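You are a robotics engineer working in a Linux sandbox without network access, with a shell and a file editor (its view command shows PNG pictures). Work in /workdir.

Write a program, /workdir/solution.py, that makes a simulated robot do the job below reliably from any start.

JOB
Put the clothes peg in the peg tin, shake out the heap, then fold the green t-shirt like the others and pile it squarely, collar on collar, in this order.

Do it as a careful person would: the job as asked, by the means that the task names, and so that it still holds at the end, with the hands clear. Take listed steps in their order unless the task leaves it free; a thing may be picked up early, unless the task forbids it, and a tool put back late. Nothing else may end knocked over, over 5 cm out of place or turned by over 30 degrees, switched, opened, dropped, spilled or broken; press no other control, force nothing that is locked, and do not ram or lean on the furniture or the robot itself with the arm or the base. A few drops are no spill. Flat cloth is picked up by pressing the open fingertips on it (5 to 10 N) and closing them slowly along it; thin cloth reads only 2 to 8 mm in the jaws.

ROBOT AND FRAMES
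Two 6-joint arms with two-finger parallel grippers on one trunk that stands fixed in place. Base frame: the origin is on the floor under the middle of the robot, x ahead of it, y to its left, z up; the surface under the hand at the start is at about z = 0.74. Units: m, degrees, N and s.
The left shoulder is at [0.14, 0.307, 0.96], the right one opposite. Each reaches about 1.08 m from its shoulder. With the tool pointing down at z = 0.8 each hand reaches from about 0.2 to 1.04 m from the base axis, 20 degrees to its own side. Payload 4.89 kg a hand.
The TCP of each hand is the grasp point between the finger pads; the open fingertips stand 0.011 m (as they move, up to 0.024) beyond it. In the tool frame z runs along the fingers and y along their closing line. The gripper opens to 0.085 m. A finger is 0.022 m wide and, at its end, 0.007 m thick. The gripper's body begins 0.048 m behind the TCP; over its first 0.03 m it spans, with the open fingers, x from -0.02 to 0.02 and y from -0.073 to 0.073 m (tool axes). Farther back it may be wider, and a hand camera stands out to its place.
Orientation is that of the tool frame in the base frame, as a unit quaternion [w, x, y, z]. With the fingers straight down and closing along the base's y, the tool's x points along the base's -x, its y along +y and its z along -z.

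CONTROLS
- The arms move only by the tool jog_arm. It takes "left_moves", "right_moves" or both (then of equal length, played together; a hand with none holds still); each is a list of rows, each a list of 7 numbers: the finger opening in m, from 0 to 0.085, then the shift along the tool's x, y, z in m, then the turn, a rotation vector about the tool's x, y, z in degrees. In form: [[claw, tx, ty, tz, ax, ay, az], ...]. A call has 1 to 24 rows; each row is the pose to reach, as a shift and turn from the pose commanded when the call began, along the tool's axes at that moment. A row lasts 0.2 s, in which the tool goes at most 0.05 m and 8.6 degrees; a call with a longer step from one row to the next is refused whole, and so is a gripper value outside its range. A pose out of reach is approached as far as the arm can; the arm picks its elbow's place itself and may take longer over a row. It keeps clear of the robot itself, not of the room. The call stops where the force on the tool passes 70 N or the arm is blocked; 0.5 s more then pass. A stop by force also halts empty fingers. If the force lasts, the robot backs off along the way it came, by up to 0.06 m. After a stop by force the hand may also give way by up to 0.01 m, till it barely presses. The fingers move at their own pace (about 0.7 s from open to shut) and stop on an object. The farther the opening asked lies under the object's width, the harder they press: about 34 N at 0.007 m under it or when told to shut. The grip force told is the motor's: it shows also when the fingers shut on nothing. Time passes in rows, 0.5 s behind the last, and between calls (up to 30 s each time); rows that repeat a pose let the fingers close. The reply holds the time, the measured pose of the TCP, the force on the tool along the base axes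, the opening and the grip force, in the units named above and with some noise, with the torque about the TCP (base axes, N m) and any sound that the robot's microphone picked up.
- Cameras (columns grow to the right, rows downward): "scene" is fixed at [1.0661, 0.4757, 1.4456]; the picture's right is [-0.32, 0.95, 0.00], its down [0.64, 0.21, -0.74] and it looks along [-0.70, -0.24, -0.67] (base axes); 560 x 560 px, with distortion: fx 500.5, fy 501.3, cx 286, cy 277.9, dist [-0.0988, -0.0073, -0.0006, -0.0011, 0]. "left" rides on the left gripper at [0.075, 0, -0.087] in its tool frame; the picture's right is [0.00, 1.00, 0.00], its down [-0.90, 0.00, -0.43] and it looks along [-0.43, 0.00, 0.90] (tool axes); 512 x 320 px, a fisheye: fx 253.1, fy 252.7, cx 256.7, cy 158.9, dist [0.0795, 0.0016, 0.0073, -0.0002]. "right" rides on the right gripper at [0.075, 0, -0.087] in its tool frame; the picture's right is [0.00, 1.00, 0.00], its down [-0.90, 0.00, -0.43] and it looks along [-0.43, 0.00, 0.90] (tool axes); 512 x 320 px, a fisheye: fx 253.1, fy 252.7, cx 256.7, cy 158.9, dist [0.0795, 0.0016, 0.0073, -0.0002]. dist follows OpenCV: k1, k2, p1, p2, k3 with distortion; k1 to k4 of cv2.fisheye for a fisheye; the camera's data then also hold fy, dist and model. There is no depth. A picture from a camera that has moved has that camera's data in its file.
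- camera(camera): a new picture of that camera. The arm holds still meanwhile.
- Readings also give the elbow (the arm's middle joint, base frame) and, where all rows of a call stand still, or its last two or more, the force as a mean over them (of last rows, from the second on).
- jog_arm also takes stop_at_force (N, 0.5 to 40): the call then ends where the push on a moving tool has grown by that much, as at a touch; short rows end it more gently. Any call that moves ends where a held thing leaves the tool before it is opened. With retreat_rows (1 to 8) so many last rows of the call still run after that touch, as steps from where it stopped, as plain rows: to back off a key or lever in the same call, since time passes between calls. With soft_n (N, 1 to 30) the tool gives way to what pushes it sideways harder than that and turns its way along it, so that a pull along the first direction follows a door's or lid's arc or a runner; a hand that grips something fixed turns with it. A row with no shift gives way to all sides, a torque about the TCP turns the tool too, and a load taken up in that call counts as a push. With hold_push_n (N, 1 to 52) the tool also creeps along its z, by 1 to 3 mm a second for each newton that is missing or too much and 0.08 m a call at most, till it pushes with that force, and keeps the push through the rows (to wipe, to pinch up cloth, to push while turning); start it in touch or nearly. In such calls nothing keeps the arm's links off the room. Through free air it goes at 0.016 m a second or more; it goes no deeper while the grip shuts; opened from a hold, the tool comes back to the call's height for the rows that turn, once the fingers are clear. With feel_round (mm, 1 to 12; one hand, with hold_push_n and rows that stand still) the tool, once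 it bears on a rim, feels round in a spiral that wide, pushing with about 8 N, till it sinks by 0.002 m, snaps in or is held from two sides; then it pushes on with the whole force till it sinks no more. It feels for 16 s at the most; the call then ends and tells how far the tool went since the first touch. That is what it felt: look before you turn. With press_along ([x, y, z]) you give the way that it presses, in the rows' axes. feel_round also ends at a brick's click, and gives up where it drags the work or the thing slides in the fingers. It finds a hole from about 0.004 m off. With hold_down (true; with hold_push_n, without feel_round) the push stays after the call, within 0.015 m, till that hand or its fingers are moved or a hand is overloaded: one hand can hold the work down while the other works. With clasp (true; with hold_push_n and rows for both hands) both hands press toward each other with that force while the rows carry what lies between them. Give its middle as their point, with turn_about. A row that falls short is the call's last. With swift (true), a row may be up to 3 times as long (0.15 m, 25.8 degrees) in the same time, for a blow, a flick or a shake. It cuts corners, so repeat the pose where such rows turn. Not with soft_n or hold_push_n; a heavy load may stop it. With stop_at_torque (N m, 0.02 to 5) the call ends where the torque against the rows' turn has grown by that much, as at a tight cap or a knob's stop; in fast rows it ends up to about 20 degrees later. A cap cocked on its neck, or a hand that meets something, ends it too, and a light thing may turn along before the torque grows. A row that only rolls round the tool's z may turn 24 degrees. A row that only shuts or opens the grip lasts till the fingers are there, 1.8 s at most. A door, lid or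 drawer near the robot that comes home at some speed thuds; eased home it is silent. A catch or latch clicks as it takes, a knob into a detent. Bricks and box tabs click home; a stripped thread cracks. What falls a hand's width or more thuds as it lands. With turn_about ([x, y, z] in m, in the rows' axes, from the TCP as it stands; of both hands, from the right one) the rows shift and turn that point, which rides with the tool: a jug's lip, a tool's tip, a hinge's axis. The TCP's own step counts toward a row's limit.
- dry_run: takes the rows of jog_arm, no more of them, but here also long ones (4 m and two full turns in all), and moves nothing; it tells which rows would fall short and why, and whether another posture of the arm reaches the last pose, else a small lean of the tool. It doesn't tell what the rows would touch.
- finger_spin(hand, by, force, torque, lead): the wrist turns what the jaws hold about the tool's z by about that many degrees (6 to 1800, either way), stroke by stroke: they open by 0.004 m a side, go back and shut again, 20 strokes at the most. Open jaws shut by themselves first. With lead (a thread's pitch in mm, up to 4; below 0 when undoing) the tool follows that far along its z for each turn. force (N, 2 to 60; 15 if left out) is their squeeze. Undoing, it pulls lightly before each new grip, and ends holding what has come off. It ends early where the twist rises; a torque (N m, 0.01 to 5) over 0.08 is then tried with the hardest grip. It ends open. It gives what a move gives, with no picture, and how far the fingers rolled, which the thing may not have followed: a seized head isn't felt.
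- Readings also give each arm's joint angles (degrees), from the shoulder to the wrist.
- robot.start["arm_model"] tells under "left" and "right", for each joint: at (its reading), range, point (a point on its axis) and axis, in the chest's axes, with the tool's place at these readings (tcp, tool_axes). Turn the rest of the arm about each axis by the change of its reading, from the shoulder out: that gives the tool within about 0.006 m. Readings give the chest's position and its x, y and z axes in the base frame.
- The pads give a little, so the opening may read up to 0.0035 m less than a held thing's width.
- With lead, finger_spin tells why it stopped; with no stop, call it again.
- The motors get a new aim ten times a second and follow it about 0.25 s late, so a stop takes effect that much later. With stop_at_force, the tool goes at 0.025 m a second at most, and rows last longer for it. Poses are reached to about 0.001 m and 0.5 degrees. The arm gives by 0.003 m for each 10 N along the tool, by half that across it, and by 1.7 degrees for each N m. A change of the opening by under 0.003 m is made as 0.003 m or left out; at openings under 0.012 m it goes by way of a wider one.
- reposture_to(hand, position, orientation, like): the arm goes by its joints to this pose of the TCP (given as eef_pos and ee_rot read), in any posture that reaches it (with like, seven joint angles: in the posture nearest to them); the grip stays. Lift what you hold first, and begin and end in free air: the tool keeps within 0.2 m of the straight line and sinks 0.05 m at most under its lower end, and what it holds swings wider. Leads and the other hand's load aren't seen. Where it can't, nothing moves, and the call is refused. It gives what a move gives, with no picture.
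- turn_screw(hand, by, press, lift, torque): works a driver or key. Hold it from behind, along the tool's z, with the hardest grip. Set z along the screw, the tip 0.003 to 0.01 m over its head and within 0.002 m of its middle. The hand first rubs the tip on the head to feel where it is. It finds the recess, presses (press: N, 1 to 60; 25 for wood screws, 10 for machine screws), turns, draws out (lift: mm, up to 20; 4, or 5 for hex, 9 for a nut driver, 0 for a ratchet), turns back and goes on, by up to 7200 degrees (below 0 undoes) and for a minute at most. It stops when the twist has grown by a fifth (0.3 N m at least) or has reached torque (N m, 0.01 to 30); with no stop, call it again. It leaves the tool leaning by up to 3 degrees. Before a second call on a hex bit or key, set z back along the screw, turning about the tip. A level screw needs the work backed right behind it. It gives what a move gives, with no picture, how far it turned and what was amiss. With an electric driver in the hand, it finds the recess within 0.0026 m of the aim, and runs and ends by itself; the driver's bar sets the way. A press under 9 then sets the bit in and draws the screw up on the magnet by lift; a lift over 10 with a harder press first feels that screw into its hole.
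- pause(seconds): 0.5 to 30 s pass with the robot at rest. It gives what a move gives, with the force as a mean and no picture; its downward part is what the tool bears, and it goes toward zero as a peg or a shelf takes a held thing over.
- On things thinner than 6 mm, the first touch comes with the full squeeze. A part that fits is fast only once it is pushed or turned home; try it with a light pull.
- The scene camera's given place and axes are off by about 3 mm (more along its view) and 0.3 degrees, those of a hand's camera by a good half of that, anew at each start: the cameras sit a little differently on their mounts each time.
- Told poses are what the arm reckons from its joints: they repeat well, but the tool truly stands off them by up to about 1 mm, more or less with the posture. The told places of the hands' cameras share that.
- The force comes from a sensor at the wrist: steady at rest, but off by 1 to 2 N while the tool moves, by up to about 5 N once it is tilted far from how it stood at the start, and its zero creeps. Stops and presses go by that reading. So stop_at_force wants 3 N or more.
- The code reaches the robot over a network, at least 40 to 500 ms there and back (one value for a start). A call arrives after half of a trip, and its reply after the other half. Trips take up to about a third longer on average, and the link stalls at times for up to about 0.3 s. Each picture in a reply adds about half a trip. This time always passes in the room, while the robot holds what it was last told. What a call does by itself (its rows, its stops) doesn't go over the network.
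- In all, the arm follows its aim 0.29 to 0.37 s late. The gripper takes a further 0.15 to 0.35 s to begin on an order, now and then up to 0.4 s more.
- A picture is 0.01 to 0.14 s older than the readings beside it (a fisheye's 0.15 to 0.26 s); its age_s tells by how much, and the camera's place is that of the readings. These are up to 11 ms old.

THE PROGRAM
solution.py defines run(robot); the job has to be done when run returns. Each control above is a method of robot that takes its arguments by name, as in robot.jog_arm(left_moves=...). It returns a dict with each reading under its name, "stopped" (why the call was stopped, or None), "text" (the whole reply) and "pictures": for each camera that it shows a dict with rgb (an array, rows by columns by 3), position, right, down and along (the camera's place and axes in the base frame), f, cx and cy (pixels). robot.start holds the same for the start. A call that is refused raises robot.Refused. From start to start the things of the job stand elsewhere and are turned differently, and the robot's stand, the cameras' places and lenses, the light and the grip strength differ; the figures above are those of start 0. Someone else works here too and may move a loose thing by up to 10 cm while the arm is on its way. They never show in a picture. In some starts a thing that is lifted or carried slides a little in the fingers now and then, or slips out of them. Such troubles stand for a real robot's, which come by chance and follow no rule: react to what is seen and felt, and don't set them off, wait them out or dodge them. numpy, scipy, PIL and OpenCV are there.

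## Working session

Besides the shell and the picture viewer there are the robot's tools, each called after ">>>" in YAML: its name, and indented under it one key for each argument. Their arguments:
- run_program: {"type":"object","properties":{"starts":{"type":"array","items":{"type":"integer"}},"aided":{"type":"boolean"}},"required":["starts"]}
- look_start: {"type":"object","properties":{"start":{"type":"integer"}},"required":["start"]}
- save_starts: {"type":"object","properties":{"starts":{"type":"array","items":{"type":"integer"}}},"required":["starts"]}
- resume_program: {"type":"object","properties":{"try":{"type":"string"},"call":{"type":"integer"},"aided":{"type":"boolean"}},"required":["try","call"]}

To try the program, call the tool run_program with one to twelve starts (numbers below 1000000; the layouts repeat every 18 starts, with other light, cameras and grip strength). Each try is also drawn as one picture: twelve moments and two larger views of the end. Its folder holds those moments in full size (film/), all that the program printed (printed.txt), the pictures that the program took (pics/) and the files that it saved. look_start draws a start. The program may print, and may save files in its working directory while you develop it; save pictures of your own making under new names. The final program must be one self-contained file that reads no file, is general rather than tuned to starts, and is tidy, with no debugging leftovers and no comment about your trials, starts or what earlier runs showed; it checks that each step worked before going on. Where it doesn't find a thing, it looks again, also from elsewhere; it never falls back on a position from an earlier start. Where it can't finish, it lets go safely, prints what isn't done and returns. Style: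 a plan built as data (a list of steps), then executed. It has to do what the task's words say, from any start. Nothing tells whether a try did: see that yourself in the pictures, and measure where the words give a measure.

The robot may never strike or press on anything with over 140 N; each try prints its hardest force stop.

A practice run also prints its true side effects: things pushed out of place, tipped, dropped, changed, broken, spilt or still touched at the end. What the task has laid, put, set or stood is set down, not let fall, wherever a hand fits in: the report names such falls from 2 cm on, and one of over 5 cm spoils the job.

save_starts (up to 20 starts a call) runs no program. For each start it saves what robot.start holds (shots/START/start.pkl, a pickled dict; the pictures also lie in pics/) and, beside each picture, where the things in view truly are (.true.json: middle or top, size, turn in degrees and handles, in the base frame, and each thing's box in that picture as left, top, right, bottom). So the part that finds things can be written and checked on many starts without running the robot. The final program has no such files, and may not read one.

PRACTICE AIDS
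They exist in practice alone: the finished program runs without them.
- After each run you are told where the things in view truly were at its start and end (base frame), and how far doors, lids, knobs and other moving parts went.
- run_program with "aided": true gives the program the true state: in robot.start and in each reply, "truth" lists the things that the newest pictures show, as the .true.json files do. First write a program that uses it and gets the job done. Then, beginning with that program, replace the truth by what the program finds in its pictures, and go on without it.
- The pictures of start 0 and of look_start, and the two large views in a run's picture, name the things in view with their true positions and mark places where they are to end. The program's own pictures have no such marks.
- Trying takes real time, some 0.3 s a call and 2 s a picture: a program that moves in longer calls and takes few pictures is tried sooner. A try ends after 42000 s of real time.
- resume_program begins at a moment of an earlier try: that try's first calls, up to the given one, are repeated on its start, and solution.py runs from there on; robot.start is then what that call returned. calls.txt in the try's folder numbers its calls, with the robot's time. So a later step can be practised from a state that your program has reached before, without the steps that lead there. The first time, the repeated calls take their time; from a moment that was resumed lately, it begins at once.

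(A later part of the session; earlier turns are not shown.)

View /workdir/dev/v.png

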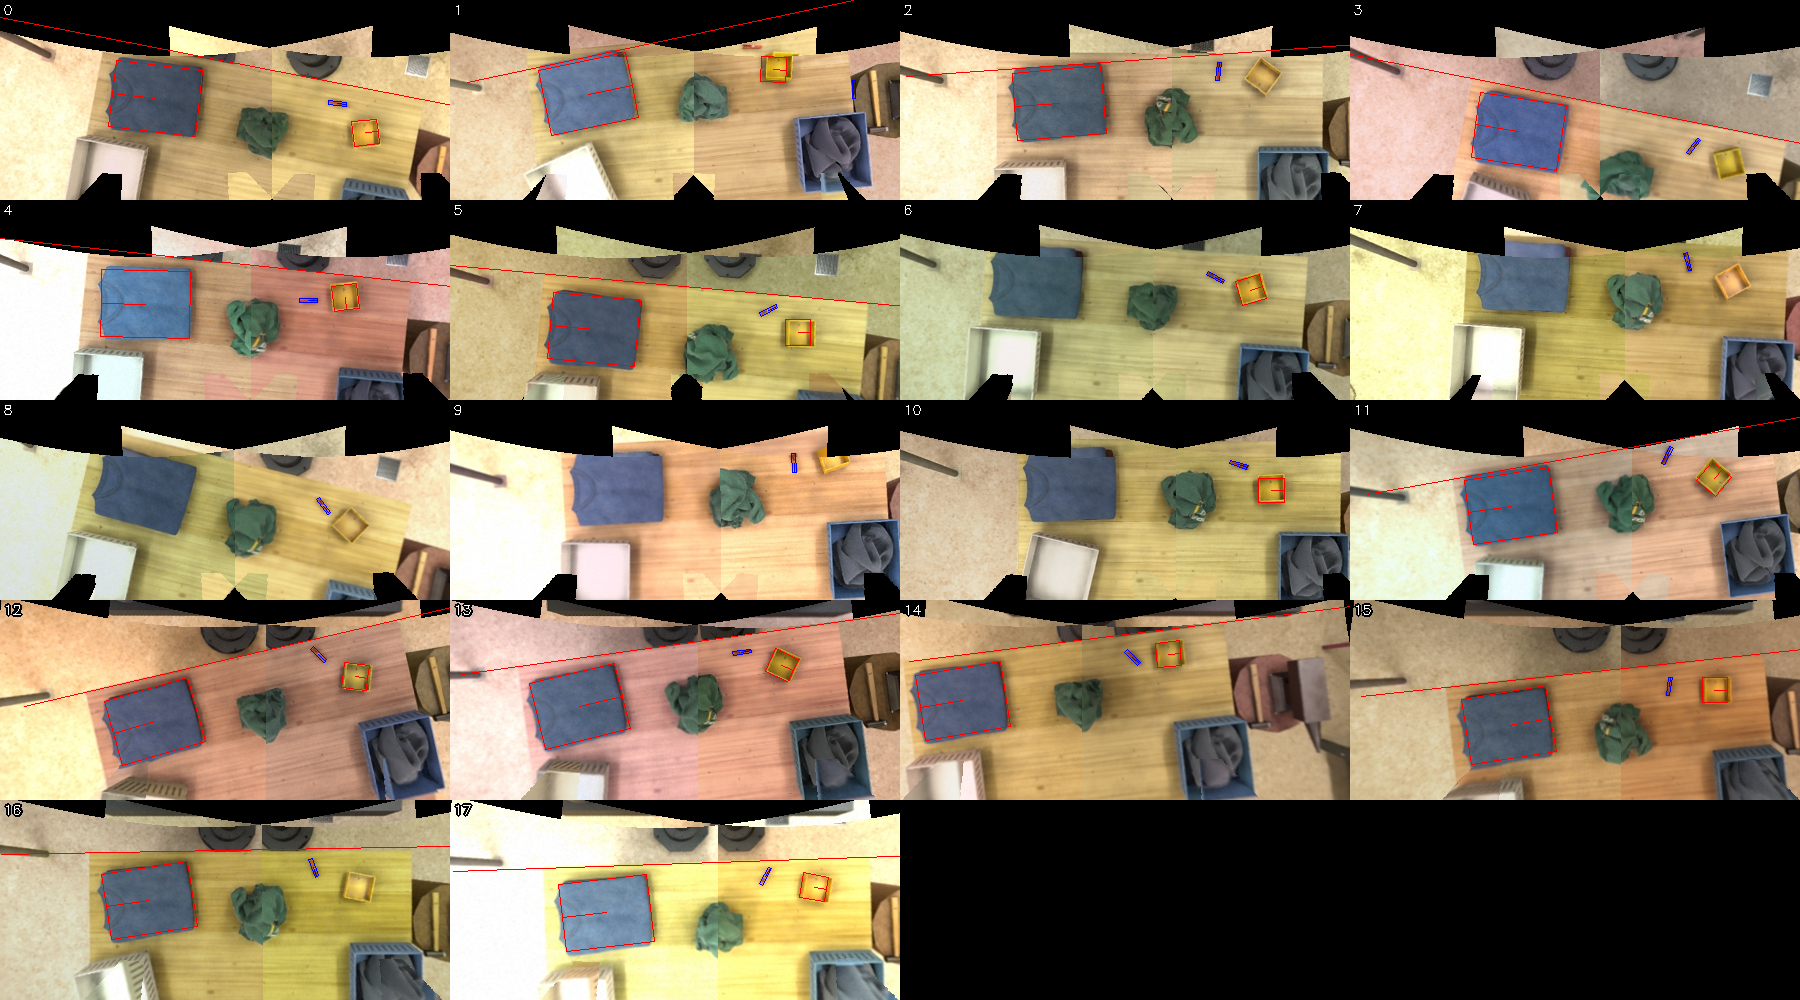

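```bash
cd /workdir && ls && ls src dev runs && cat src/a_head.py && cat src/b_arms.py
```

```text
dev
pics
runs
shots
solution.py
src
start0
dev:
a.py
base.py
build.py
cam.py
e1.py
fake.py
kin.py
lab.py
load.txt
m.py
m0.png
m1.png
m2.png
mont.py
t1.py
t2.py
t3.py
u.py
util.py
v.png
v2.png

runs:
002_start0
003_start0
003_start1
003_start10
003_start11
003_start2
003_start3
003_start4
003_start5
003_start6
003_start7
003_start8
003_start9
004_start16
004_start17
004_start2
004_start4
004_start6
004_start9
005_start12
005_start13
005_start14
005_start15
005_start16
005_start17

src:
a_head.py
b_arms.py
c_see.py
"""Puts the peg in its tin, shakes out the green t-shirt, folds it and lays it on the pile.

The shirt is opened with the help of gravity: hanging from anywhere, its lowest point is a corner, and
from corner to corner the hands work their way to the hem. Each fold is made by pinching the shirt at
both ends of the crease, lifting it and laying it down again; the last one is laid straight on the pile.
Lengths are in metres and angles in degrees.
"""
from collections import namedtuple

import cv2
import numpy as np
from scipy import ndimage
from scipy.optimize import least_squares
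from scipy.spatial.transform import Rotation

HANDS = ("left", "right")
SIDE = {"left": 1.0, "right": -1.0}
OTHER = {"left": "right", "right": "left"}
OPEN, SHUT = 0.085, 0.0
UP = np.array([0.0, 0.0, 1.0])
ROUGH_TABLE_HEIGHT = 0.74


class Setback(Exception):
    """A step didn't bring about what it should."""


# ---------------------------------------------------------------- plane geometry

def heading(angle):
    return np.array([np.cos(np.radians(angle)), np.sin(np.radians(angle))])


def bearing(vector):
    return np.degrees(np.arctan2(vector[1], vector[0]))


def wrap(angle, period=360.0):
    return (angle + period / 2) % period - period / 2


def length(vector):
    return np.linalg.norm(vector, axis=-1)


def unit(vector):
    return vector / (length(vector)[..., None] + 1e-12)


class Frame:
    """An origin and a direction in the plane of the table."""

    def __init__(self, origin, angle):
        self.origin = np.array(origin, float)
        self.angle = float(angle)
        self.axes = np.array([heading(angle), heading(angle + 90)])

    def base(self, local):
        return self.origin + np.asarray(local, float) @ self.axes

    def local(self, base):
        return (np.asarray(base, float)[..., :2] - self.origin) @ self.axes.T


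def bounding_box(points):
    """The smallest rectangle round the points: its frame, with x along the long side, and its size."""
    middle, size, angle = cv2.minAreaRect((points * 1000).astype(np.float32))
    return Frame(np.array(middle) / 1000, angle + 90 * (size[1] > size[0])), np.sort(size)[::-1] / 1000


def extreme(points, direction, depth=0.008):
    """The middle of the points that lie farthest in a direction."""
    reach = points @ unit(np.asarray(direction, float))
    return points[reach > reach.max() - depth].mean(0)


def along_lines(corners, spacing=0.01):
    corners = np.asarray(corners, float)
    return np.vstack([np.linspace(a, b, max(2, int(length(b - a) / spacing) + 1))
                      for a, b in zip(corners, corners[1:])])


# ---------------------------------------------------------------- arms

Goal = namedtuple("Goal", "position rotation opening", defaults=(None, None, None))
Pace = namedtuple("Pace", "step turn")
GENTLE, STEADY, BRISK, FLING = Pace(0.025, 8), Pace(0.045, 8), Pace(0.09, 20), Pace(0.146, 25)


def pointing_down(yaw=0.0, pitch=0.0, roll=0.0):
    """At yaw 0 the fingers close along y; pitch swings them ahead and roll to the left."""
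    return Rotation.from_euler("yxz", [-pitch, roll, yaw], degrees=True) * Rotation.from_quat([0, 1, 0, 0])


class Reach:
    """What one arm can reach, and how far its tool has to lean for that."""

    SIDE_OFFSET, WRIST_LINK, TOOL_LENGTH = 0.134, 0.1, 0.242
    SPAN = (0.22, 0.802)
    LEANS = np.radians(np.arange(-40.0, 100.1, 1.0))

    def __init__(self, start, hand):
        self.side = SIDE[hand]
        self.shoulder = np.add(start["chest position"], start["arm_model"][hand]["point"][0])

    def azimuth(self, points):
        """The direction of the arm's plane, in radians, with the wrist over these points."""
        offset = np.asarray(points)[..., :2] - self.shoulder[:2]
        return (np.arctan2(offset[..., 1], offset[..., 0])
                + self.side * np.arcsin(np.minimum(1, self.SIDE_OFFSET / length(offset))))

    def across(self, points):
        angle = self.azimuth(points)
        return np.stack([-np.sin(angle), np.cos(angle), np.zeros_like(angle)], -1)

    def lean(self, points, rotations, table):
        """The rotations, leant as little as the arm needs, and how far each point stays out of reach."""
        axis = -self.across(points)[:, None]
        wished = rotations.apply(UP).reshape(-1, 1, 3)
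        cos, sin = np.cos(self.LEANS)[:, None], np.sin(self.LEANS)[:, None]
        tool = wished * cos + np.cross(axis, wished) * sin + axis * (axis * wished).sum(-1)[..., None] * (1 - cos)
        wrist = points[:, None] - self.TOOL_LENGTH * tool
        across = self.across(wrist)
        forearm_end = wrist - self.WRIST_LINK * unit(np.cross(tool, across))
        arm = forearm_end - self.shoulder
        span = length(arm - across * (arm * across).sum(-1)[..., None])
        miss = np.maximum(0, np.maximum(span - self.SPAN[1], self.SPAN[0] - span))
        miss += 5 * np.maximum(0, table + 0.135 - forearm_end[..., 2])
        best = np.argmin(miss + 0.01 * np.abs(self.LEANS), axis=1)
        leant = Rotation.from_rotvec(axis[:, 0] * self.LEANS[best, None]) * rotations
        return leant, miss[np.arange(len(best)), best]


class Arms:
    """Moves both hands through goals given in the base frame."""

    def __init__(self, robot):
        self.robot = robot
        self.table = ROUGH_TABLE_HEIGHT
        self.reach = {hand: Reach(robot.start, hand) for hand in HANDS}
        self.read(robot.start)
        self.wished = dict(self.rotation)
        self.opening = {hand: min(OPEN, self.gap(hand)) for hand in HANDS}

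    def read(self, reply):
        self.reply = reply
        self.position = {hand: np.array(reply[hand + "_eef_pos"], float) for hand in HANDS}
        self.rotation = {hand: Rotation.from_quat(np.roll(reply[hand + "_ee_rot"], -1)) for hand in HANDS}

    def gap(self, hand):
        return self.reply[hand + "_finger_gap"]

    def force(self, hand):
        return np.array(self.reply.get(hand + "_mean force", self.reply[hand + "_ft_force"]), float)

    def holds(self, hand):
        return self.opening[hand] == SHUT and 0.0006 < self.gap(hand) < 0.03

    def shortfall(self, hand, point):
        return self.reach[hand].lean(np.array([point], float), pointing_down(), self.table)[1][0]

    def easy_yaw(self, hand, point, yaw, period=180.0):
        """Of the yaws that come to the same for the fingers, the one nearest the middle of the wrist's range."""
        middle = np.degrees(self.reach[hand].azimuth(point)) - 25 * SIDE[hand]
        return middle + wrap(yaw - middle, period)

    def leg_rows(self, starts, goals, pace, least):
        """Rows along one straight leg, spaced so that no hand goes or turns faster than the pace."""
        def poses(hand, parts):
            start, goal = starts[hand], goals[hand]
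            points = start.position + parts[:, None] * (goal.position - start.position)
            turn = Rotation.from_rotvec(parts[:, None] * (start.rotation.inv() * goal.rotation).as_rotvec())
            return points, self.reach[hand].lean(points, start.rotation * turn, self.table)[0]

        fine = np.linspace(0, 1, 21)
        effort = np.full(len(fine) - 1, least / (len(fine) - 1))
        for hand in starts:
            points, turns = poses(hand, fine)
            effort = np.max([effort, length(np.diff(points, axis=0)) / pace.step,
                             np.degrees((turns[:-1].inv() * turns[1:]).magnitude()) / pace.turn], axis=0)
        effort = np.r_[0, np.cumsum(effort)]
        parts = np.interp(np.linspace(0, effort[-1], int(np.ceil(effort[-1] - 1e-6)) + 1)[1:], effort, fine)
        return {hand: list(zip(*poses(hand, parts), np.interp(parts, [0, 1], [starts[hand].opening,
                                                                             goals[hand].opening])))
                for hand in starts}

    def move(self, *legs, pace=BRISK, **options):
        """Each leg maps hands to goals; it may also give its own "pace" and its least number of "rows"."""
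        now = {hand: Goal(self.position[hand], self.wished[hand], self.opening[hand])
               for hand in HANDS if any(hand in leg for leg in legs)}
        tracks = {hand: [] for hand in now}
        for leg in legs:
            goals = {hand: Goal(*(old if new is None else new for old, new in zip(now[hand], leg.get(hand, Goal()))))
                     for hand in now}
            for hand, rows in self.leg_rows(now, goals, leg.get("pace", pace), leg.get("rows", 1)).items():
                tracks[hand] += rows
            now = goals
        self.wished.update({hand: goal.rotation for hand, goal in now.items()})
        if any(leg.get("pace", pace).step > STEADY.step for leg in legs):
            options["swift"] = True
        count = len(next(iter(tracks.values())))
        for first in range(0, count, 24):
            moves = {hand + "_moves": self.jog_rows(hand, rows[first:first + 24], "swift" in options)
                     for hand, rows in tracks.items()}
            self.read(self.robot.jog_arm(**moves, **options))
            self.opening.update({hand: moves[hand + "_moves"][-1][0] for hand in tracks})
            if self.reply["stopped"]:
                if "stop_at_force" not in options:
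                    raise Setback("a move was cut short: " + self.reply["stopped"])
                return True
        return False

    def jog_rows(self, hand, poses, swift):
        """Poses as rows of jog_arm, held within its limits for one row."""
        longest, widest = (0.149, np.radians(25.5)) if swift else (0.0495, np.radians(8.5))
        position, rotation = self.position[hand], self.rotation[hand]
        back = rotation.inv()
        rows = []
        for point, turn, opening in poses:
            shift, swing = point - position, (rotation.inv() * turn).as_rotvec()
            position = position + shift * min(1, longest / (length(shift) + 1e-12))
            rotation = rotation * Rotation.from_rotvec(swing * min(1, widest / (length(swing) + 1e-12)))
            rows.append([float(opening)] + back.apply(position - self.position[hand]).tolist()
                        + (back * rotation).as_rotvec(degrees=True).tolist())
        return rows

    def shifted(self, hands, shift, opening=None):
        return {hand: Goal(self.position[hand] + shift, None, opening) for hand in hands}

    def touch_down(self, hand, depth):
        """Lowers a hand till it touches; gives the height of its fingertips there."""
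        before = self.force(hand)[2]  #dbg
        if not self.move(self.shifted([hand], -depth * UP), pace=Pace(0.003, 8), stop_at_force=4):
            raise Setback("the hand found nothing to touch")
        DBG('touch', hand, self.position[hand], self.force(hand)[2] - before)  #dbg
        return self.position[hand][2] - fingertip_reach(self.gap(hand))


def fingertip_reach(opening):
    """How far the fingertips stand beyond the TCP."""
    return np.interp(opening, [0, 0.02, 0.04, 0.06, 0.075, OPEN], [0.024, 0.024, 0.0225, 0.019, 0.015, 0.011])
```

```bash
cd /workdir && cat src/c_see.py && cat dev/build.py && cat dev/u.py && cat dev/a.py
```

```text
# ---------------------------------------------------------------- pictures

OPEN_FINGERS = [np.array(outline) for outline in (
    [[0, 300], [48, 250], [105, 246], [148, 190], [175, 192], [177, 235], [160, 305], [352, 305], [335, 235],
     [338, 190], [364, 189], [410, 245], [465, 247], [511, 300], [511, 319], [0, 319]],)]
FINGERS_FIRST_ROW = 160


def grown(mask, pixels):
    disc = cv2.getStructuringElement(cv2.MORPH_ELLIPSE, (2 * pixels + 1,) * 2)
    return cv2.dilate(mask.astype(np.uint8), disc) > 0


def shrunk(mask, pixels):
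    return ~grown(~mask, pixels)


def patches(mask, least=1):
    """The connected parts of a mask, the largest first."""
    _, labels, stats, _ = cv2.connectedComponentsWithStats(mask.astype(np.uint8))
    areas = stats[1:, cv2.CC_STAT_AREA]
    return [labels == index + 1 for index in np.argsort(-areas)[:20] if areas[index] >= least]


class View:
    """A picture with its camera. Colours are told apart by the ratios green : red and blue : green."""

    def __init__(self, picture, fingers_open=True):
        self.rgb = np.asarray(picture["rgb"], np.float32)
        self.eye = np.array(picture["position"], float)
        self.axes = np.array([picture["right"], picture["down"], picture["along"]], float)
        self.focal = np.array([picture["f"], picture.get("fy", picture["f"])])
        self.middle = np.array([picture["cx"], picture["cy"]])
        self.dist = np.array(picture.get("dist", np.zeros(5)), float)
        self.fisheye = picture.get("model") == "fisheye"
        red, green, blue = np.moveaxis(np.log(cv2.GaussianBlur(self.rgb, (0, 0), 0.8) + 6), -1, 0)
        self.greenness, self.blueness, self.lightness = green - red, blue - green, red
        self.clear = np.ones(red.shape, np.float32)
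        if self.fisheye and fingers_open:
            cv2.fillPoly(self.clear, OPEN_FINGERS, 0)
        elif self.fisheye:
            self.clear[FINGERS_FIRST_ROW:] = 0

    def project(self, points):
        """The pixels of points in the base frame; far outside where the lens doesn't see them."""
        x, y, z = np.moveaxis(((points - self.eye) @ self.axes.T).astype(np.float32), -1, 0)
        k = self.dist.tolist()
        if self.fisheye:
            radius = np.hypot(x, y) + 1e-9
            angle = np.arctan2(radius, z)
            s = angle * angle
            scale = angle * (1 + s * (k[0] + s * (k[1] + s * (k[2] + s * k[3])))) / radius
            x, y, seen = x * scale, y * scale, angle < 1.3
        else:
            x, y = x / np.maximum(z, 1e-2), y / np.maximum(z, 1e-2)
            s = x * x + y * y
            scale = 1 + s * (k[0] + s * (k[1] + s * k[4]))
            x, y, seen = (x * scale + 2 * k[2] * x * y + k[3] * (s + 2 * x * x),
                          y * scale + k[2] * (s + 2 * y * y) + 2 * k[3] * x * y, s < 1.2)
        return np.where(seen[..., None], np.stack([x, y], -1) * self.focal + self.middle, -99).astype(np.float32)

    def shirt(self):
        """The pixels of green cloth."""
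        sure = shrunk((self.greenness > 0.12) & (self.blueness < -0.07) & (self.clear > 0), 1)
        if sure.sum() < 50:
            return sure
        greenness, blueness = np.median(self.greenness[sure]), np.median(self.blueness[sure])
        not_blue = self.blueness < blueness + 0.21
        core = grown(shrunk((self.greenness > greenness - 0.2) & not_blue, 1), 1)
        return core | (grown(core, 1) & not_blue & (self.greenness > greenness - 0.29))

    def pile(self):
        """The pixels of blue things."""
        sure = shrunk((self.blueness > 0.04) & (self.greenness + self.blueness > 0.12), 2)
        if sure.sum() < 50:
            return sure
        cool = self.greenness + self.blueness
        blueness, coolness = np.median(self.blueness[sure]), np.median(cool[sure])
        core = grown(shrunk((self.blueness > blueness - 0.15) & (cool > coolness - 0.25), 1), 1)
        return core | (grown(core, 1) & (cool > coolness - 0.5) & (self.blueness > blueness - 0.35))


class Chart:
    """Pictures laid flat on a level plane, in cells of equal size."""

    def __init__(self, views, height, middle, half_size, cell=0.0025):
        self.views, self.cell = views, cell
        self.corner = np.asarray(middle, float) - half_size
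        rows, columns = (np.arange(int(2 * half / cell)) * cell for half in np.broadcast_to(half_size, 2))
        self.grid = self.corner + np.stack(np.meshgrid(rows, columns, indexing="ij"), -1)
        points = np.dstack([self.grid, np.full(self.grid.shape[:2], height)])
        self.pixels = [view.project(points) for view in views]
        self.seen_by = self.layers(lambda view: view.clear) > 0.99
        self.seen = self.seen_by.any(0)
        distances = np.array([length(self.grid - view.eye[:2]) for view in views])
        self.nearest = np.argmin(distances + 10 * ~self.seen_by, axis=0)

    def layers(self, quantity):
        return np.array([cv2.remap(quantity(view).astype(np.float32), pixels, None, cv2.INTER_LINEAR)
                         for view, pixels in zip(self.views, self.pixels)])

    def of(self, quantity):
        """A quantity in each cell, taken from the camera that is most nearly over it."""
        return np.take_along_axis(self.layers(quantity), self.nearest[None], 0)[0] * self.seen

    def at(self, cells, points):
        index = np.moveaxis((np.asarray(points) - self.corner) / self.cell, -1, 0)
        return ndimage.map_coordinates(np.asarray(cells, np.float32), index, order=1, mode="nearest")

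    def cells(self, distance):
        return max(1, int(round(distance / self.cell)))

    def area(self, mask):
        return mask.sum() * self.cell ** 2

    def against_surroundings(self, quantity):
        """For each picture, a quantity less its median over the neighbourhood; NaN where it isn't seen."""
        result = []
        for layer, seen in zip(self.layers(quantity), self.seen_by):
            if seen.any():
                stride = self.cells(0.015)
                coarse = ndimage.median_filter(np.where(seen, layer, np.median(layer[seen]))[::stride, ::stride], 15)
                layer = layer - cv2.resize(coarse, layer.shape[::-1])
            result.append(np.where(seen, layer, np.nan))
        return np.array(result)

    def agreed(self, masks):
        """Where all pictures that see a place find the same, as they do only at about the plane's height."""
        near = [grown(mask, self.cells(0.012)) | ~seen for mask, seen in zip(masks, self.seen_by)]
        return np.all(near, axis=0) & np.take_along_axis(masks, self.nearest[None], 0)[0]

    def is_whole(self, mask):
        inside = np.zeros_like(mask)
        inside[1:-1, 1:-1] = self.seen[1:-1, 1:-1]
        return not (grown(mask, 2) & ~inside).any()


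def find_peg(chart):
    """A slim red thing with nothing but table round it; its frame has x along it."""
    redness = -chart.against_surroundings(lambda view: view.greenness)
    strength = np.nan_to_num(np.take_along_axis(redness, chart.nearest[None], 0)[0])
    red = chart.agreed(redness > 0.09)
    found = []
    for patch in patches(grown(red, chart.cells(0.009))):
        peak = np.percentile(strength[patch & red], 90)
        frame, size = bounding_box(chart.grid[patch & (strength > 0.35 * peak)])
        rim = grown(patch, chart.cells(0.008)) & ~patch
        if 0.04 < size[0] < 0.095 and size[1] < 0.03 and chart.is_whole(patch):
            found.append((peak - 2 * np.abs(strength[rim]).mean() - 4 * abs(size[0] - 0.072), frame))
    score, frame = max(found, key=lambda entry: entry[0], default=(0, None))
    return frame if score > 0.03 else None


def find_tin(chart):
    """A deep yellow square of about a hand's width."""
    yellowness = -chart.against_surroundings(lambda view: view.blueness)
    strength = np.nan_to_num(np.take_along_axis(yellowness, chart.nearest[None], 0)[0])
    yellow = chart.agreed(yellowness > 0.28)
    found = []
    for patch in patches(grown(yellow, chart.cells(0.02))):
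        frame, size = bounding_box(chart.grid[patch & yellow])
        if 0.075 < size[1] and size[0] < 0.15 and chart.is_whole(patch & yellow):
            found.append((np.percentile(strength[patch & yellow], 80) - 5 * np.abs(size - 0.1).sum(), frame))
    return max(found, key=lambda entry: entry[0], default=(0, None))[1]


Pile = namedtuple("Pile", "frame length width")


def find_pile(chart):
    """The top shirt of the pile; its frame lies in its middle, with x toward the collar."""
    for patch in patches(chart.of(View.pile) > 0.5, 0.05 / chart.cell ** 2):
        points = chart.grid[patch]
        frame, size = bounding_box(points)
        if chart.area(patch) < 0.85 * size.prod() or not 1.15 < size[0] / size[1] < 1.6 or not chart.is_whole(patch):
            continue
        x, y = frame.local(points).T
        flanks = np.abs(y) > 0.38 * size[1]
        if x[flanks].mean() > 0:
            frame, x, y = Frame(frame.origin, frame.angle + 180), -x, -y
        stations = np.linspace(-0.4, 0.3, 15) * size[0]
        edges = np.array([[f(y[np.abs(x - station) < 0.005]) for f in (np.min, np.max)] for station in stations])
        slope, offset = np.polyfit(stations, edges.mean(1), 1)
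        frame = Frame(frame.base([0, offset]), frame.angle + np.degrees(slope))
        x = frame.local(points)[:, 0]
        return Pile(Frame(frame.base([(x.min() + x.max()) / 2, 0]), frame.angle), np.ptp(x), np.median(np.diff(edges)))
    return None


def find_table_edge(chart, things):
    """The table's near edge: the sharpest straight change of colour between the robot and the things."""
    colours = [chart.of(lambda view: view.greenness), chart.of(lambda view: view.blueness)]
    depths, best = np.arange(-0.16, -0.008, 0.004), (-1, None)
    for angle in np.arange(-25, 25.1, 1.0):
        local = Frame([0, 0], angle).local(things)
        frame = Frame(local[:, 0].min() * heading(angle), angle)
        line = np.stack(np.meshgrid(depths, np.linspace(local[:, 1].min(), local[:, 1].max(), 40), indexing="ij"), -1)
        inner, outer = frame.base(line + [0.007, 0]), frame.base(line - [0.007, 0])
        seen = (chart.at(chart.seen, inner) > 0.99) & (chart.at(chart.seen, outer) > 0.99)
        steps = [np.clip(chart.at(colour, inner) - chart.at(colour, outer), -0.12, 0.12) * seen for colour in colours]
        score = np.hypot(*np.mean(steps, axis=2))
        if score.max() > best[0]:
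            best = (score.max(), Frame(frame.base([depths[score.argmax()], 0]), angle))
    return best[1]


class Outline:
    """The green shirt as it is seen from above."""

    def __init__(self, chart):
        self.chart = chart
        self.green = chart.of(View.shirt) > 0.5
        parts = patches(shrunk(grown(self.green, 2), 2), 0.001 / chart.cell ** 2)
        if not parts:
            raise Setback("the green t-shirt isn't in view")
        self.mask = ndimage.binary_fill_holes(parts[0])
        self.points = chart.grid[self.mask]
        self.middle = self.points.mean(0)
        self.area = chart.area(self.mask)
        inside, outside = (cv2.distanceTransform(mask.astype(np.uint8), cv2.DIST_L2, 5)
                           for mask in (self.mask, ~self.mask))
        self.depths = cv2.GaussianBlur(inside - outside, (0, 0), 1) * chart.cell

    def depth(self, points):
        """How far points lie inside the outline; negative outside."""
        return self.chart.at(self.depths, points)
import glob,sys,re
def source(dbg=True):
    s=''.join(open(f).read() for f in sorted(glob.glob('/workdir/src/*.py')))
    if not dbg: s=''.join(l for l in s.splitlines(True) if not l.rstrip().endswith('#dbg'))
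    return s
if __name__=='__main__':
    if sys.argv[1:]==['final']: s=source(False)
    else: s=source()+open('/workdir/dev/hook.py').read()+''.join(open(f).read() for f in sys.argv[1:])
    open('/workdir/solution.py','w').write(s);compile(s,'solution.py','exec');print(len(s.splitlines()),'lines')
import sys,json,pickle,glob,os,time
sys.path.insert(0,'/workdir/dev')
from util import loadpic,save,tile,label
import build
def DBG(*a): pass
def SHOW(*a,**k): pass
exec(compile(build.source(),'src','exec'))
np.set_printoptions(precision=3,suppress=True,linewidth=200)
def truth(s):
    T={}
    for c in ['scene','left','right']:
        for t in json.load(open(f'/workdir/shots/{s}/pics/000_{c}.true.json'))['things']:
            if 'centre' in t:T[t['name']]=t
    return T
def rgb(ch): return np.ascontiguousarray(np.dstack([ch.of(lambda v:v.rgb[...,k]) for k in range(3)]).astype(np.uint8))
def px(ch,p): q=(np.asarray(p)[:2]-ch.corner)/ch.cell; return (int(round(q[1])),int(round(q[0])))
def poly(im,ch,pts,col=(255,0,0),closed=False): cv2.polylines(im,[np.array([px(ch,p) for p in pts])],closed,col,1)
def box(im,ch,f,l,w,col=(255,0,0)): poly(im,ch,f.base(np.array([[1,0],[0,0],[1,0],[1,1],[-1,1],[-1,-1],[1,-1]])*[l/2,w/2]),col,True)
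from u import *
ims=[]
for s in range(18):
    d=f'/workdir/runs/{"003" if s<12 else "005"}_start{s}'
    T=truth(s);z=T['clothes peg']['foot_top_z'][0]
    V=[View(loadpic(sorted(glob.glob(d+f'/pics/*{c}.png'))[-1])) for c in HANDS]
    t=time.time()
    ch=Chart(V,0.745,[0.65,0],np.array([0.55,1.0]),0.004);c2=Chart(V,0.78,[0.65,0],np.array([0.55,1.0]),0.004)
    peg=find_peg(ch);tin=find_tin(c2);pile=find_pile(c2);o=Outline(c2)
    im=rgb(ch);msg=''
    if peg: box(im,ch,peg,.074,.015,(0,0,255));msg+=f" peg {peg.origin-T['clothes peg']['centre'][:2]} {wrap(peg.angle-T['clothes peg']['yaw'],180):.0f}"
    if tin: box(im,ch,tin,.1,.1)
    if tin and 'peg tin' in T: msg+=f" tin {tin.origin-T['peg tin']['centre'][:2]} {wrap(tin.angle-T['peg tin']['yaw'],90):.0f}"
    if pile:
        box(im,ch,*pile);th=np.vstack([pile.frame.base(np.array([[1,1],[-1,1],[-1,-1],[1,-1]])*[pile.length/2,pile.width/2]),o.middle]+[x.origin for x in (peg,tin) if x])
        e=find_table_edge(ch,th);poly(im,ch,e.base([[0,-1],[0,1]]))
        msg+=f' t={time.time()-t:.1f} edge {e.origin} {e.angle}'
        p=find_pile(Chart(V[1:],z+0.037,pile.frame.origin,0.3))
        if p: msg+=f' pile {p.frame.origin} {wrap(p.frame.angle):.1f} {p.length:.3f} {p.width:.3f}'
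        if 'folded blue t-shirt' in T: msg+=str(T['folded blue t-shirt']['centre'][:2])+str(wrap(T['folded blue t-shirt']['yaw']+90))
    print(s,msg);ims.append(label(im[:200,:450],s))
save(tile(ims,4))
```

```bash
cd /workdir && cat dev/lab.py && cat dev/e1.py && cat dev/fake.py && cat dev/util.py && cat dev/mont.py
```

```text
import time, pickle
class Lab(Arms):
    def __init__(self, robot):
        super().__init__(robot)
        self.t0=time.time(); self.rec=[]; self.n=0
        self.tr={t['name']:t for t in robot.start.get('truth',[]) } if isinstance(robot.start.get('truth'),list) else {t['name']:t for t in robot.start.get('truth',{}).get('things',[])}
        self.logf=open('log.txt','w')
    def say(self,*a):
        print(*a,file=self.logf,flush=True)
    def log(self,s):
        l=self.last
        extra=[x for x in l['text'].split('\n') if not x.startswith(('time_s','left_','right_','chest','left joints','right joints'))]
        self.say(f"[{time.time()-self.t0:5.0f}|{l['time_s']:5.1f}] {s}", *[f"{h[0]}:{np.round(self.pos[h],3).tolist()} F{l[h+'_ft_force']} g{l[h+'_finger_gap']}/{l[h+'_grasp_force']}" for h in HANDS], l['stopped'] or '', extra or '')
    def cam(self,c,tag=''):
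        r=self.robot.camera(camera=c)
        t=r.get('truth') or []
        t=t['things'] if isinstance(t,dict) else t
        for x in t: self.tr[x['name']]=x
        sh=[x for x in t if 'green' in x['name']]
        self.rec.append(dict(tag=tag,cam=c,pic=r['pictures'][c],shirt=sh[0] if sh else None,pos=dict(self.pos),time=self.last['time_s']))
        self.say('   pic',len(self.rec)-1,c,tag,(sh[0]['own_corners'],sh[0]['neck'],sh[0]['lies_open'],sh[0]['top_z']) if sh else None)
        return View(r['pictures'][c])
    def dump(self): pickle.dump(self.rec,open('rec.pkl','wb'))
    @property
    def shirt(self): return self.tr['green work t-shirt']
    def corners(self): return np.array(self.shirt['own_corners'])


def V(*a): return np.array(a,float)
def near_yaw(h,p,yaw,mod=180):
    a=azimuth(h,p); return a+(yaw-a+mod/2)%mod-mod/2
def run(robot):
    A=Lab(robot)
    try: go(A,robot)
    except Exception:
        import traceback; A.say(traceback.format_exc())
    A.dump()
def go(A,robot):
    zt=A.tr['clothes peg']['foot_top_z'][0]
    C=np.array(A.shirt['centre']);C[2]=zt
    key=round(robot.start['left_eef_pos'][0],3)
    var={0.561:(1,0),0.595:(1,1),0.542:(1,2),0.445:(2,0),0.366:(2,1),0.367:(2,1),0.568:(2,2)}[key]
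    A.say('var',var)
    def P(x,y,z): return C+V(x,y,z)
    def watch(h):
        p=P(-0.15,SIDE[h]*0.42,0.3); return (p,down(-SIDE[h]*60,55),OPEN)
    def high(h,y=0):
        p=P(-0.03,y,0);p[2]=1.70; return (p,radial(h,p,90),None)
    def pinch(h,xy,yaw,mode,w=0.06):
        r=down(near_yaw(h,xy,yaw))
        p=V(xy[0],xy[1],zt+0.035)
        A.move({h:(p+V(0,0,0.08),r,w)},{h:(p,r,w),'step':0.04},step=0.1,turn=20,swift=True);A.log('above')
        A.move({h:(p-V(0,0,0.03),r,w)},stop_at_force=4);A.log('touch')
        p=A.pos[h].copy()
        if mode==0:
            A.play({h:[(p,r,0)]*2},hold_push_n=7)
        elif mode==1:
            A.play({h:[(p+V(0,0,0.001*(i+1)),r,max(0,w*(1-(i+1)/6))) for i in range(8)]},hold_push_n=7)
        else:
            A.play({h:[(p+V(0,0,0.002*(i+1)),r,max(0,w*(1-(i+1)/3))) for i in range(4)]},hold_push_n=7)
        A.log('pinched')
    def hang_lay(h):
        o=OTHER[h]
        A.cam(o,'hang');A.cam('scene','hang')
        c=A.corners();k=np.argmin(c[:,2]);L=A.pos[h][2]-c[k,2];A.say('lowest',k,L)
        p1=P(-0.03,-SIDE[h]*0.1,L);p2=P(-0.03,SIDE[h]*0.25,L-0.27)
        v=P(-0.1,-SIDE[h]*0.2,0.3)
        A.move({h:(p1,radial(h,p1,90),None)},{h:(p2,radial(h,p2,80),None),o:(v,down(0,-10),OPEN)},step=0.05,turn=12,swift=True);A.log('trail')
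        A.cam(o,'trail');A.cam('scene','trail')
        c=A.corners()
        pinch(o,c[k,:2]+V(0,SIDE[h]*0.02),0,var[1]);A.cam(o,'pinched')
        return k
    def swap(h):
        o=OTHER[h]
        p=P(-0.03,SIDE[h]*0.2,0.35);q=P(-0.03,-SIDE[h]*0.12,0.45)
        A.move({h:(p,radial(h,p,40),None),o:(q,radial(o,q,40),None)},step=0.08,turn=15,swift=True);A.log('both');A.cam(o,'both')
        A.move({h:(p+V(0,0,0.01),None,OPEN),'rows':2},{h:(p,None,OPEN),'rows':2},{h:watch(h),o:high(o)},{'rows':3},step=0.08,turn=15,swift=True);A.log('swap')
    def spread(d,z=1.3,x=-0.03,pitch=60):
        return {h:(V(C[0]+x,C[1]+SIDE[h]*d/2,z),down(-SIDE[h]*15,pitch),None) for h in HANDS}
    def tighten(d,z):
        A.move(spread(d,z),step=0.08,turn=15,swift=True);A.log('spread')
        A.move(spread(d+0.3,z),stop_at_force=4);A.log('tight')
        return A.pos['left'][1]-A.pos['right'][1]
    def survey(tag):
        A.move({h:(A.pos[h]+V(0,0,0.01),None,OPEN) for h in HANDS}|{'rows':3},{h:(A.pos[h]+V(0,0,0.1),None,OPEN) for h in HANDS}|{'rows':3},
           {h:(P(-0.05,SIDE[h]*0.2,0.48),down(0,-12),OPEN) for h in HANDS},step=0.1,turn=20,swift=True);A.log('survey')
        for c in ('left','right','scene'):A.cam(c,tag)
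    h='right'
    A.move({h:(P(0,0,0.22),radial(h,C),OPEN),'left':watch('left')},{h:(P(0,0,0.07),None,None)});A.log('down')
    A.move({h:(None,None,0)});A.log('shut')
    A.move({h:(P(0,0,0.3),None,None)},{h:high(h)},{'rows':3},step=0.08,turn=15,swift=True);A.log('high')
    if var[0]==1:
        held={}
        held['left']=hang_lay('right');swap('right')
        held['right']=hang_lay('left')
        A.move({'right':(A.pos['right']+V(0,0,0.2),None,None)},step=0.08,swift=True)
        d=tighten(0.72,1.35)
        for c in ('left','right','scene'):A.cam(c,'diag')
        d-=0.03
        A.move(spread(d,1.3,0.3),spread(d,zt+0.1,-0.24,40),step=0.06,turn=15,swift=True);A.log('laid')
        for c in ('left','right','scene'):A.cam(c,'laid')
        survey('diag')
    else:
        def air(o,k):
            A.cam(o,'hang');A.cam('scene','hang')
            c=A.corners()
            if k is None:k=int(np.argmin(c[:2,2]))
            up=A.pos[OTHER[o]]-c[k];up/=np.linalg.norm(up)
            p=c[k]+0.02*up; r=radial(o,p,60); z=r.apply([0,0,1])
            A.move({o:(p-0.1*z,r,OPEN)},step=0.08,turn=15,swift=True);A.cam(o,'near');A.cam('scene','near')
            p=A.corners()[k]+0.02*up
            A.move({o:(p+0.01*z,r,OPEN)},{o:(None,None,0)});A.log('air');A.cam(o,'air')
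            return k
        k=air('left',None)
        p=P(-0.03,-0.2,0.4);q=P(-0.03,0.12,0.45)
        swap('right')
        p=high('left')[0]
        for a in (22,-28):
            A.move({'left':(p-V(0,0,0.05),down(azimuth('left',p)+a,90),None)},{'rows':2},turn=15,swift=True);A.log('turn');A.cam('right','turn')
        air('right',1-k)
        d=tighten(0.38,1.52)-0.01
        for c in ('left','right','scene'):A.cam(c,'hem')
        if var[1]==0:
            A.move(spread(d,1.45,0.25),spread(d,1.2,0.25),spread(d,zt+0.04,-0.22,30),step=0.06,turn=15,swift=True)
        else:
            A.move(spread(d,1.4,-0.1)|{'step':0.05},spread(d,1.25,0.32)|{'step':0.148},spread(d,zt+0.2,0.15,45)|{'step':0.148},spread(d,zt+0.04,-0.22,30),step=0.06,turn=15,swift=True)
        A.log('laid');A.cam('scene','laid')
        survey('flat')
        c=A.corners()
        k=int(np.argmin(c[:2,1]))
        xy=c[k,:2]+V(0.25,0.1)
        pinch('right',xy,0,var[1])
        A.move({'right':(A.pos['right']+V(0,0,0.12),None,None),'left':(P(-0.3,0.15,0.1),down(-50,50),None)},step=0.06,turn=15,swift=True);A.log('lift')
        for c in ('left','right','scene'):A.cam(c,'lift')
"""Kinematics-only stand-in, to catch coding errors and reach problems before a slow try."""
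import sys,pickle,json,numpy as np,os
from scipy.spatial.transform import Rotation as Rot
ns={}
exec(open('/workdir/dev/base.py').read()+open('/workdir/dev/kin.py').read(),ns)
class Fake:
    class Refused(Exception): pass
    def __init__(s,n):
        s.start=pickle.load(open(f'/workdir/shots/{n}/start.pkl','rb'))
        s.truth=sum([json.load(open(f'/workdir/shots/{n}/pics/000_{c}.true.json'))['things'] for c in ('scene','left','right')],[])
        s.start['truth']=s.truth; s.s=dict(s.start); s.s['text']=''
    def camera(s,camera): return {'pictures':s.start['pictures'],'truth':s.truth}
    def pause(s,seconds): s.s['time_s']+=seconds; return dict(s.s)
    def jog_arm(s,left_moves=None,right_moves=None,swift=False,**k):
        s.s['text']=''
        for h,m in (('left',left_moves),('right',right_moves)):
            if not m: continue
            assert len(m)<=24
            p0=np.array(s.s[h+'_eef_pos']);r0=Rot.from_quat(np.roll(s.s[h+'_ee_rot'],-1));pp,pr=p0,r0
            for row in m:
                p=p0+r0.apply(row[1:4]);r=r0*Rot.from_rotvec(row[4:],degrees=True);f=3 if swift else 1
                assert np.linalg.norm(p-pp)<=0.05*f+1e-6 and np.degrees((pr.inv()*r).magnitude())<=8.6*f,(p,pp)
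                a,b,c=ns['stretch'](h,p,r)
                if a>0.812 or abs(b-90)>70 or abs(c)>172: s.s['text']=f'REACH {h} {p.round(2)} {a:.3f} {b:.0f} {c:.0f}'
                pp,pr=p,r
            s.s[h+'_eef_pos']=p.tolist();s.s[h+'_ee_rot']=np.roll(r.as_quat(),1).tolist();s.s[h+'_finger_gap']=max(row[0],0.004);n=len(m)
        s.s['time_s']+=0.2*n+0.9
        return dict(s.s)
if __name__=='__main__':
    os.makedirs('/tmp/fk',exist_ok=True);os.chdir('/tmp/fk')
    for n in sys.argv[1:]:
        g={};exec(open('/workdir/solution.py').read(),g);g['run'](Fake(int(n)))
        L=open('log.txt').read().split('\n')
        print(n,[l[:28]+l[l.find('REACH'):] for l in L if 'REACH' in l]);print('\n'.join(l[:150] for l in L[-8:] if 'pic' not in l))
import sys,json,pickle,glob,os
sys.path.insert(0,'/workdir/dev')
exec(open('/workdir/dev/base.py').read()+open('/workdir/dev/cam.py').read())
def loadpic(f):
    f=f.replace('.png','')
    d=json.load(open(f+'.json')); d['rgb']=cv2.imread(f+'.png')[:,:,::-1].copy(); return d
def loadview(f): return View(loadpic(f))
def ortho(v,z,x0=0.1,x1=1.4,y0=-1.1,y1=0.9,res=0.003,img=None):
    X,Y=np.meshgrid(np.arange(x0,x1,res),np.arange(y0,y1,res),indexing='ij')
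    p=v.project(np.stack([X,Y,X*0+z],-1)).astype(np.float32)
    return cv2.remap(v.rgb if img is None else img,p[...,0],p[...,1],cv2.INTER_LINEAR)
def grid(im,x0=0.1,y0=-1.1,res=0.003,step=0.1):
    im=np.ascontiguousarray(im)
    for x in np.arange(np.ceil(x0/step)*step,x0+im.shape[0]*res,step):
        cv2.putText(im,'%.1f'%x,(0,int((x-x0)/res)+4),0,0.35,(255,255,255),1)
        for y in np.arange(np.ceil(y0/step)*step,y0+im.shape[1]*res,step):
            cv2.circle(im,(int(round((y-y0)/res)),int(round((x-x0)/res))),1,(255,0,255),-1)
    for y in np.arange(np.ceil(y0/step)*step,y0+im.shape[1]*res,step): cv2.putText(im,'%.1f'%y,(int((y-y0)/res)-12,10),0,0.35,(255,255,255),1)
    return im
def save(im,f='/workdir/dev/v.png'): cv2.imwrite(f,np.ascontiguousarray(im[:,:,::-1]) if im.ndim==3 else im)
def tile(ims,cols):
    h=max(i.shape[0] for i in ims);w=max(i.shape[1] for i in ims);o=[]
    for i in ims:
        if i.ndim==2: i=np.dstack([i]*3)
        c=np.zeros((h,w,3),np.uint8);c[:i.shape[0],:i.shape[1]]=i;o.append(c)
    while len(o)%cols:o.append(np.zeros((h,w,3),np.uint8))
    return np.vstack([np.hstack(o[i:i+cols]) for i in range(0,len(o),cols)])
def label(im,s,y=14):
    im=np.ascontiguousarray(im);cv2.putText(im,str(s),(3,y),0,0.45,(0,0,0),3);cv2.putText(im,str(s),(3,y),0,0.45,(255,255,255),1);return im
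import sys,glob,cv2,numpy as np,os
def mont(files,out,cols=3,w=512,h=320):
    ims=[]
    for f in files:
        im=cv2.imread(f); s=min(w/im.shape[1],h/im.shape[0])
        im=cv2.resize(im,None,fx=s,fy=s,interpolation=cv2.INTER_AREA if s<1 else cv2.INTER_CUBIC)
        c=np.zeros((h,w,3),np.uint8); c[:im.shape[0],:im.shape[1]]=im[:h,:w]
        lab=f.replace('runs/','').replace('pics/','').replace('.png','').replace('.jpg','')
        cv2.putText(c,lab,(3,14),0,0.45,(0,0,0),3);cv2.putText(c,lab,(3,14),0,0.45,(255,255,255),1)
        ims.append(c)
    while len(ims)%cols: ims.append(np.zeros((h,w,3),np.uint8))
    cv2.imwrite(out,np.vstack([np.hstack(ims[i:i+cols]) for i in range(0,len(ims),cols)]))
if __name__=='__main__':
    mont(sys.argv[4:],'/workdir/dev/v.png',int(sys.argv[1]),int(sys.argv[2]),int(sys.argv[3]))
```

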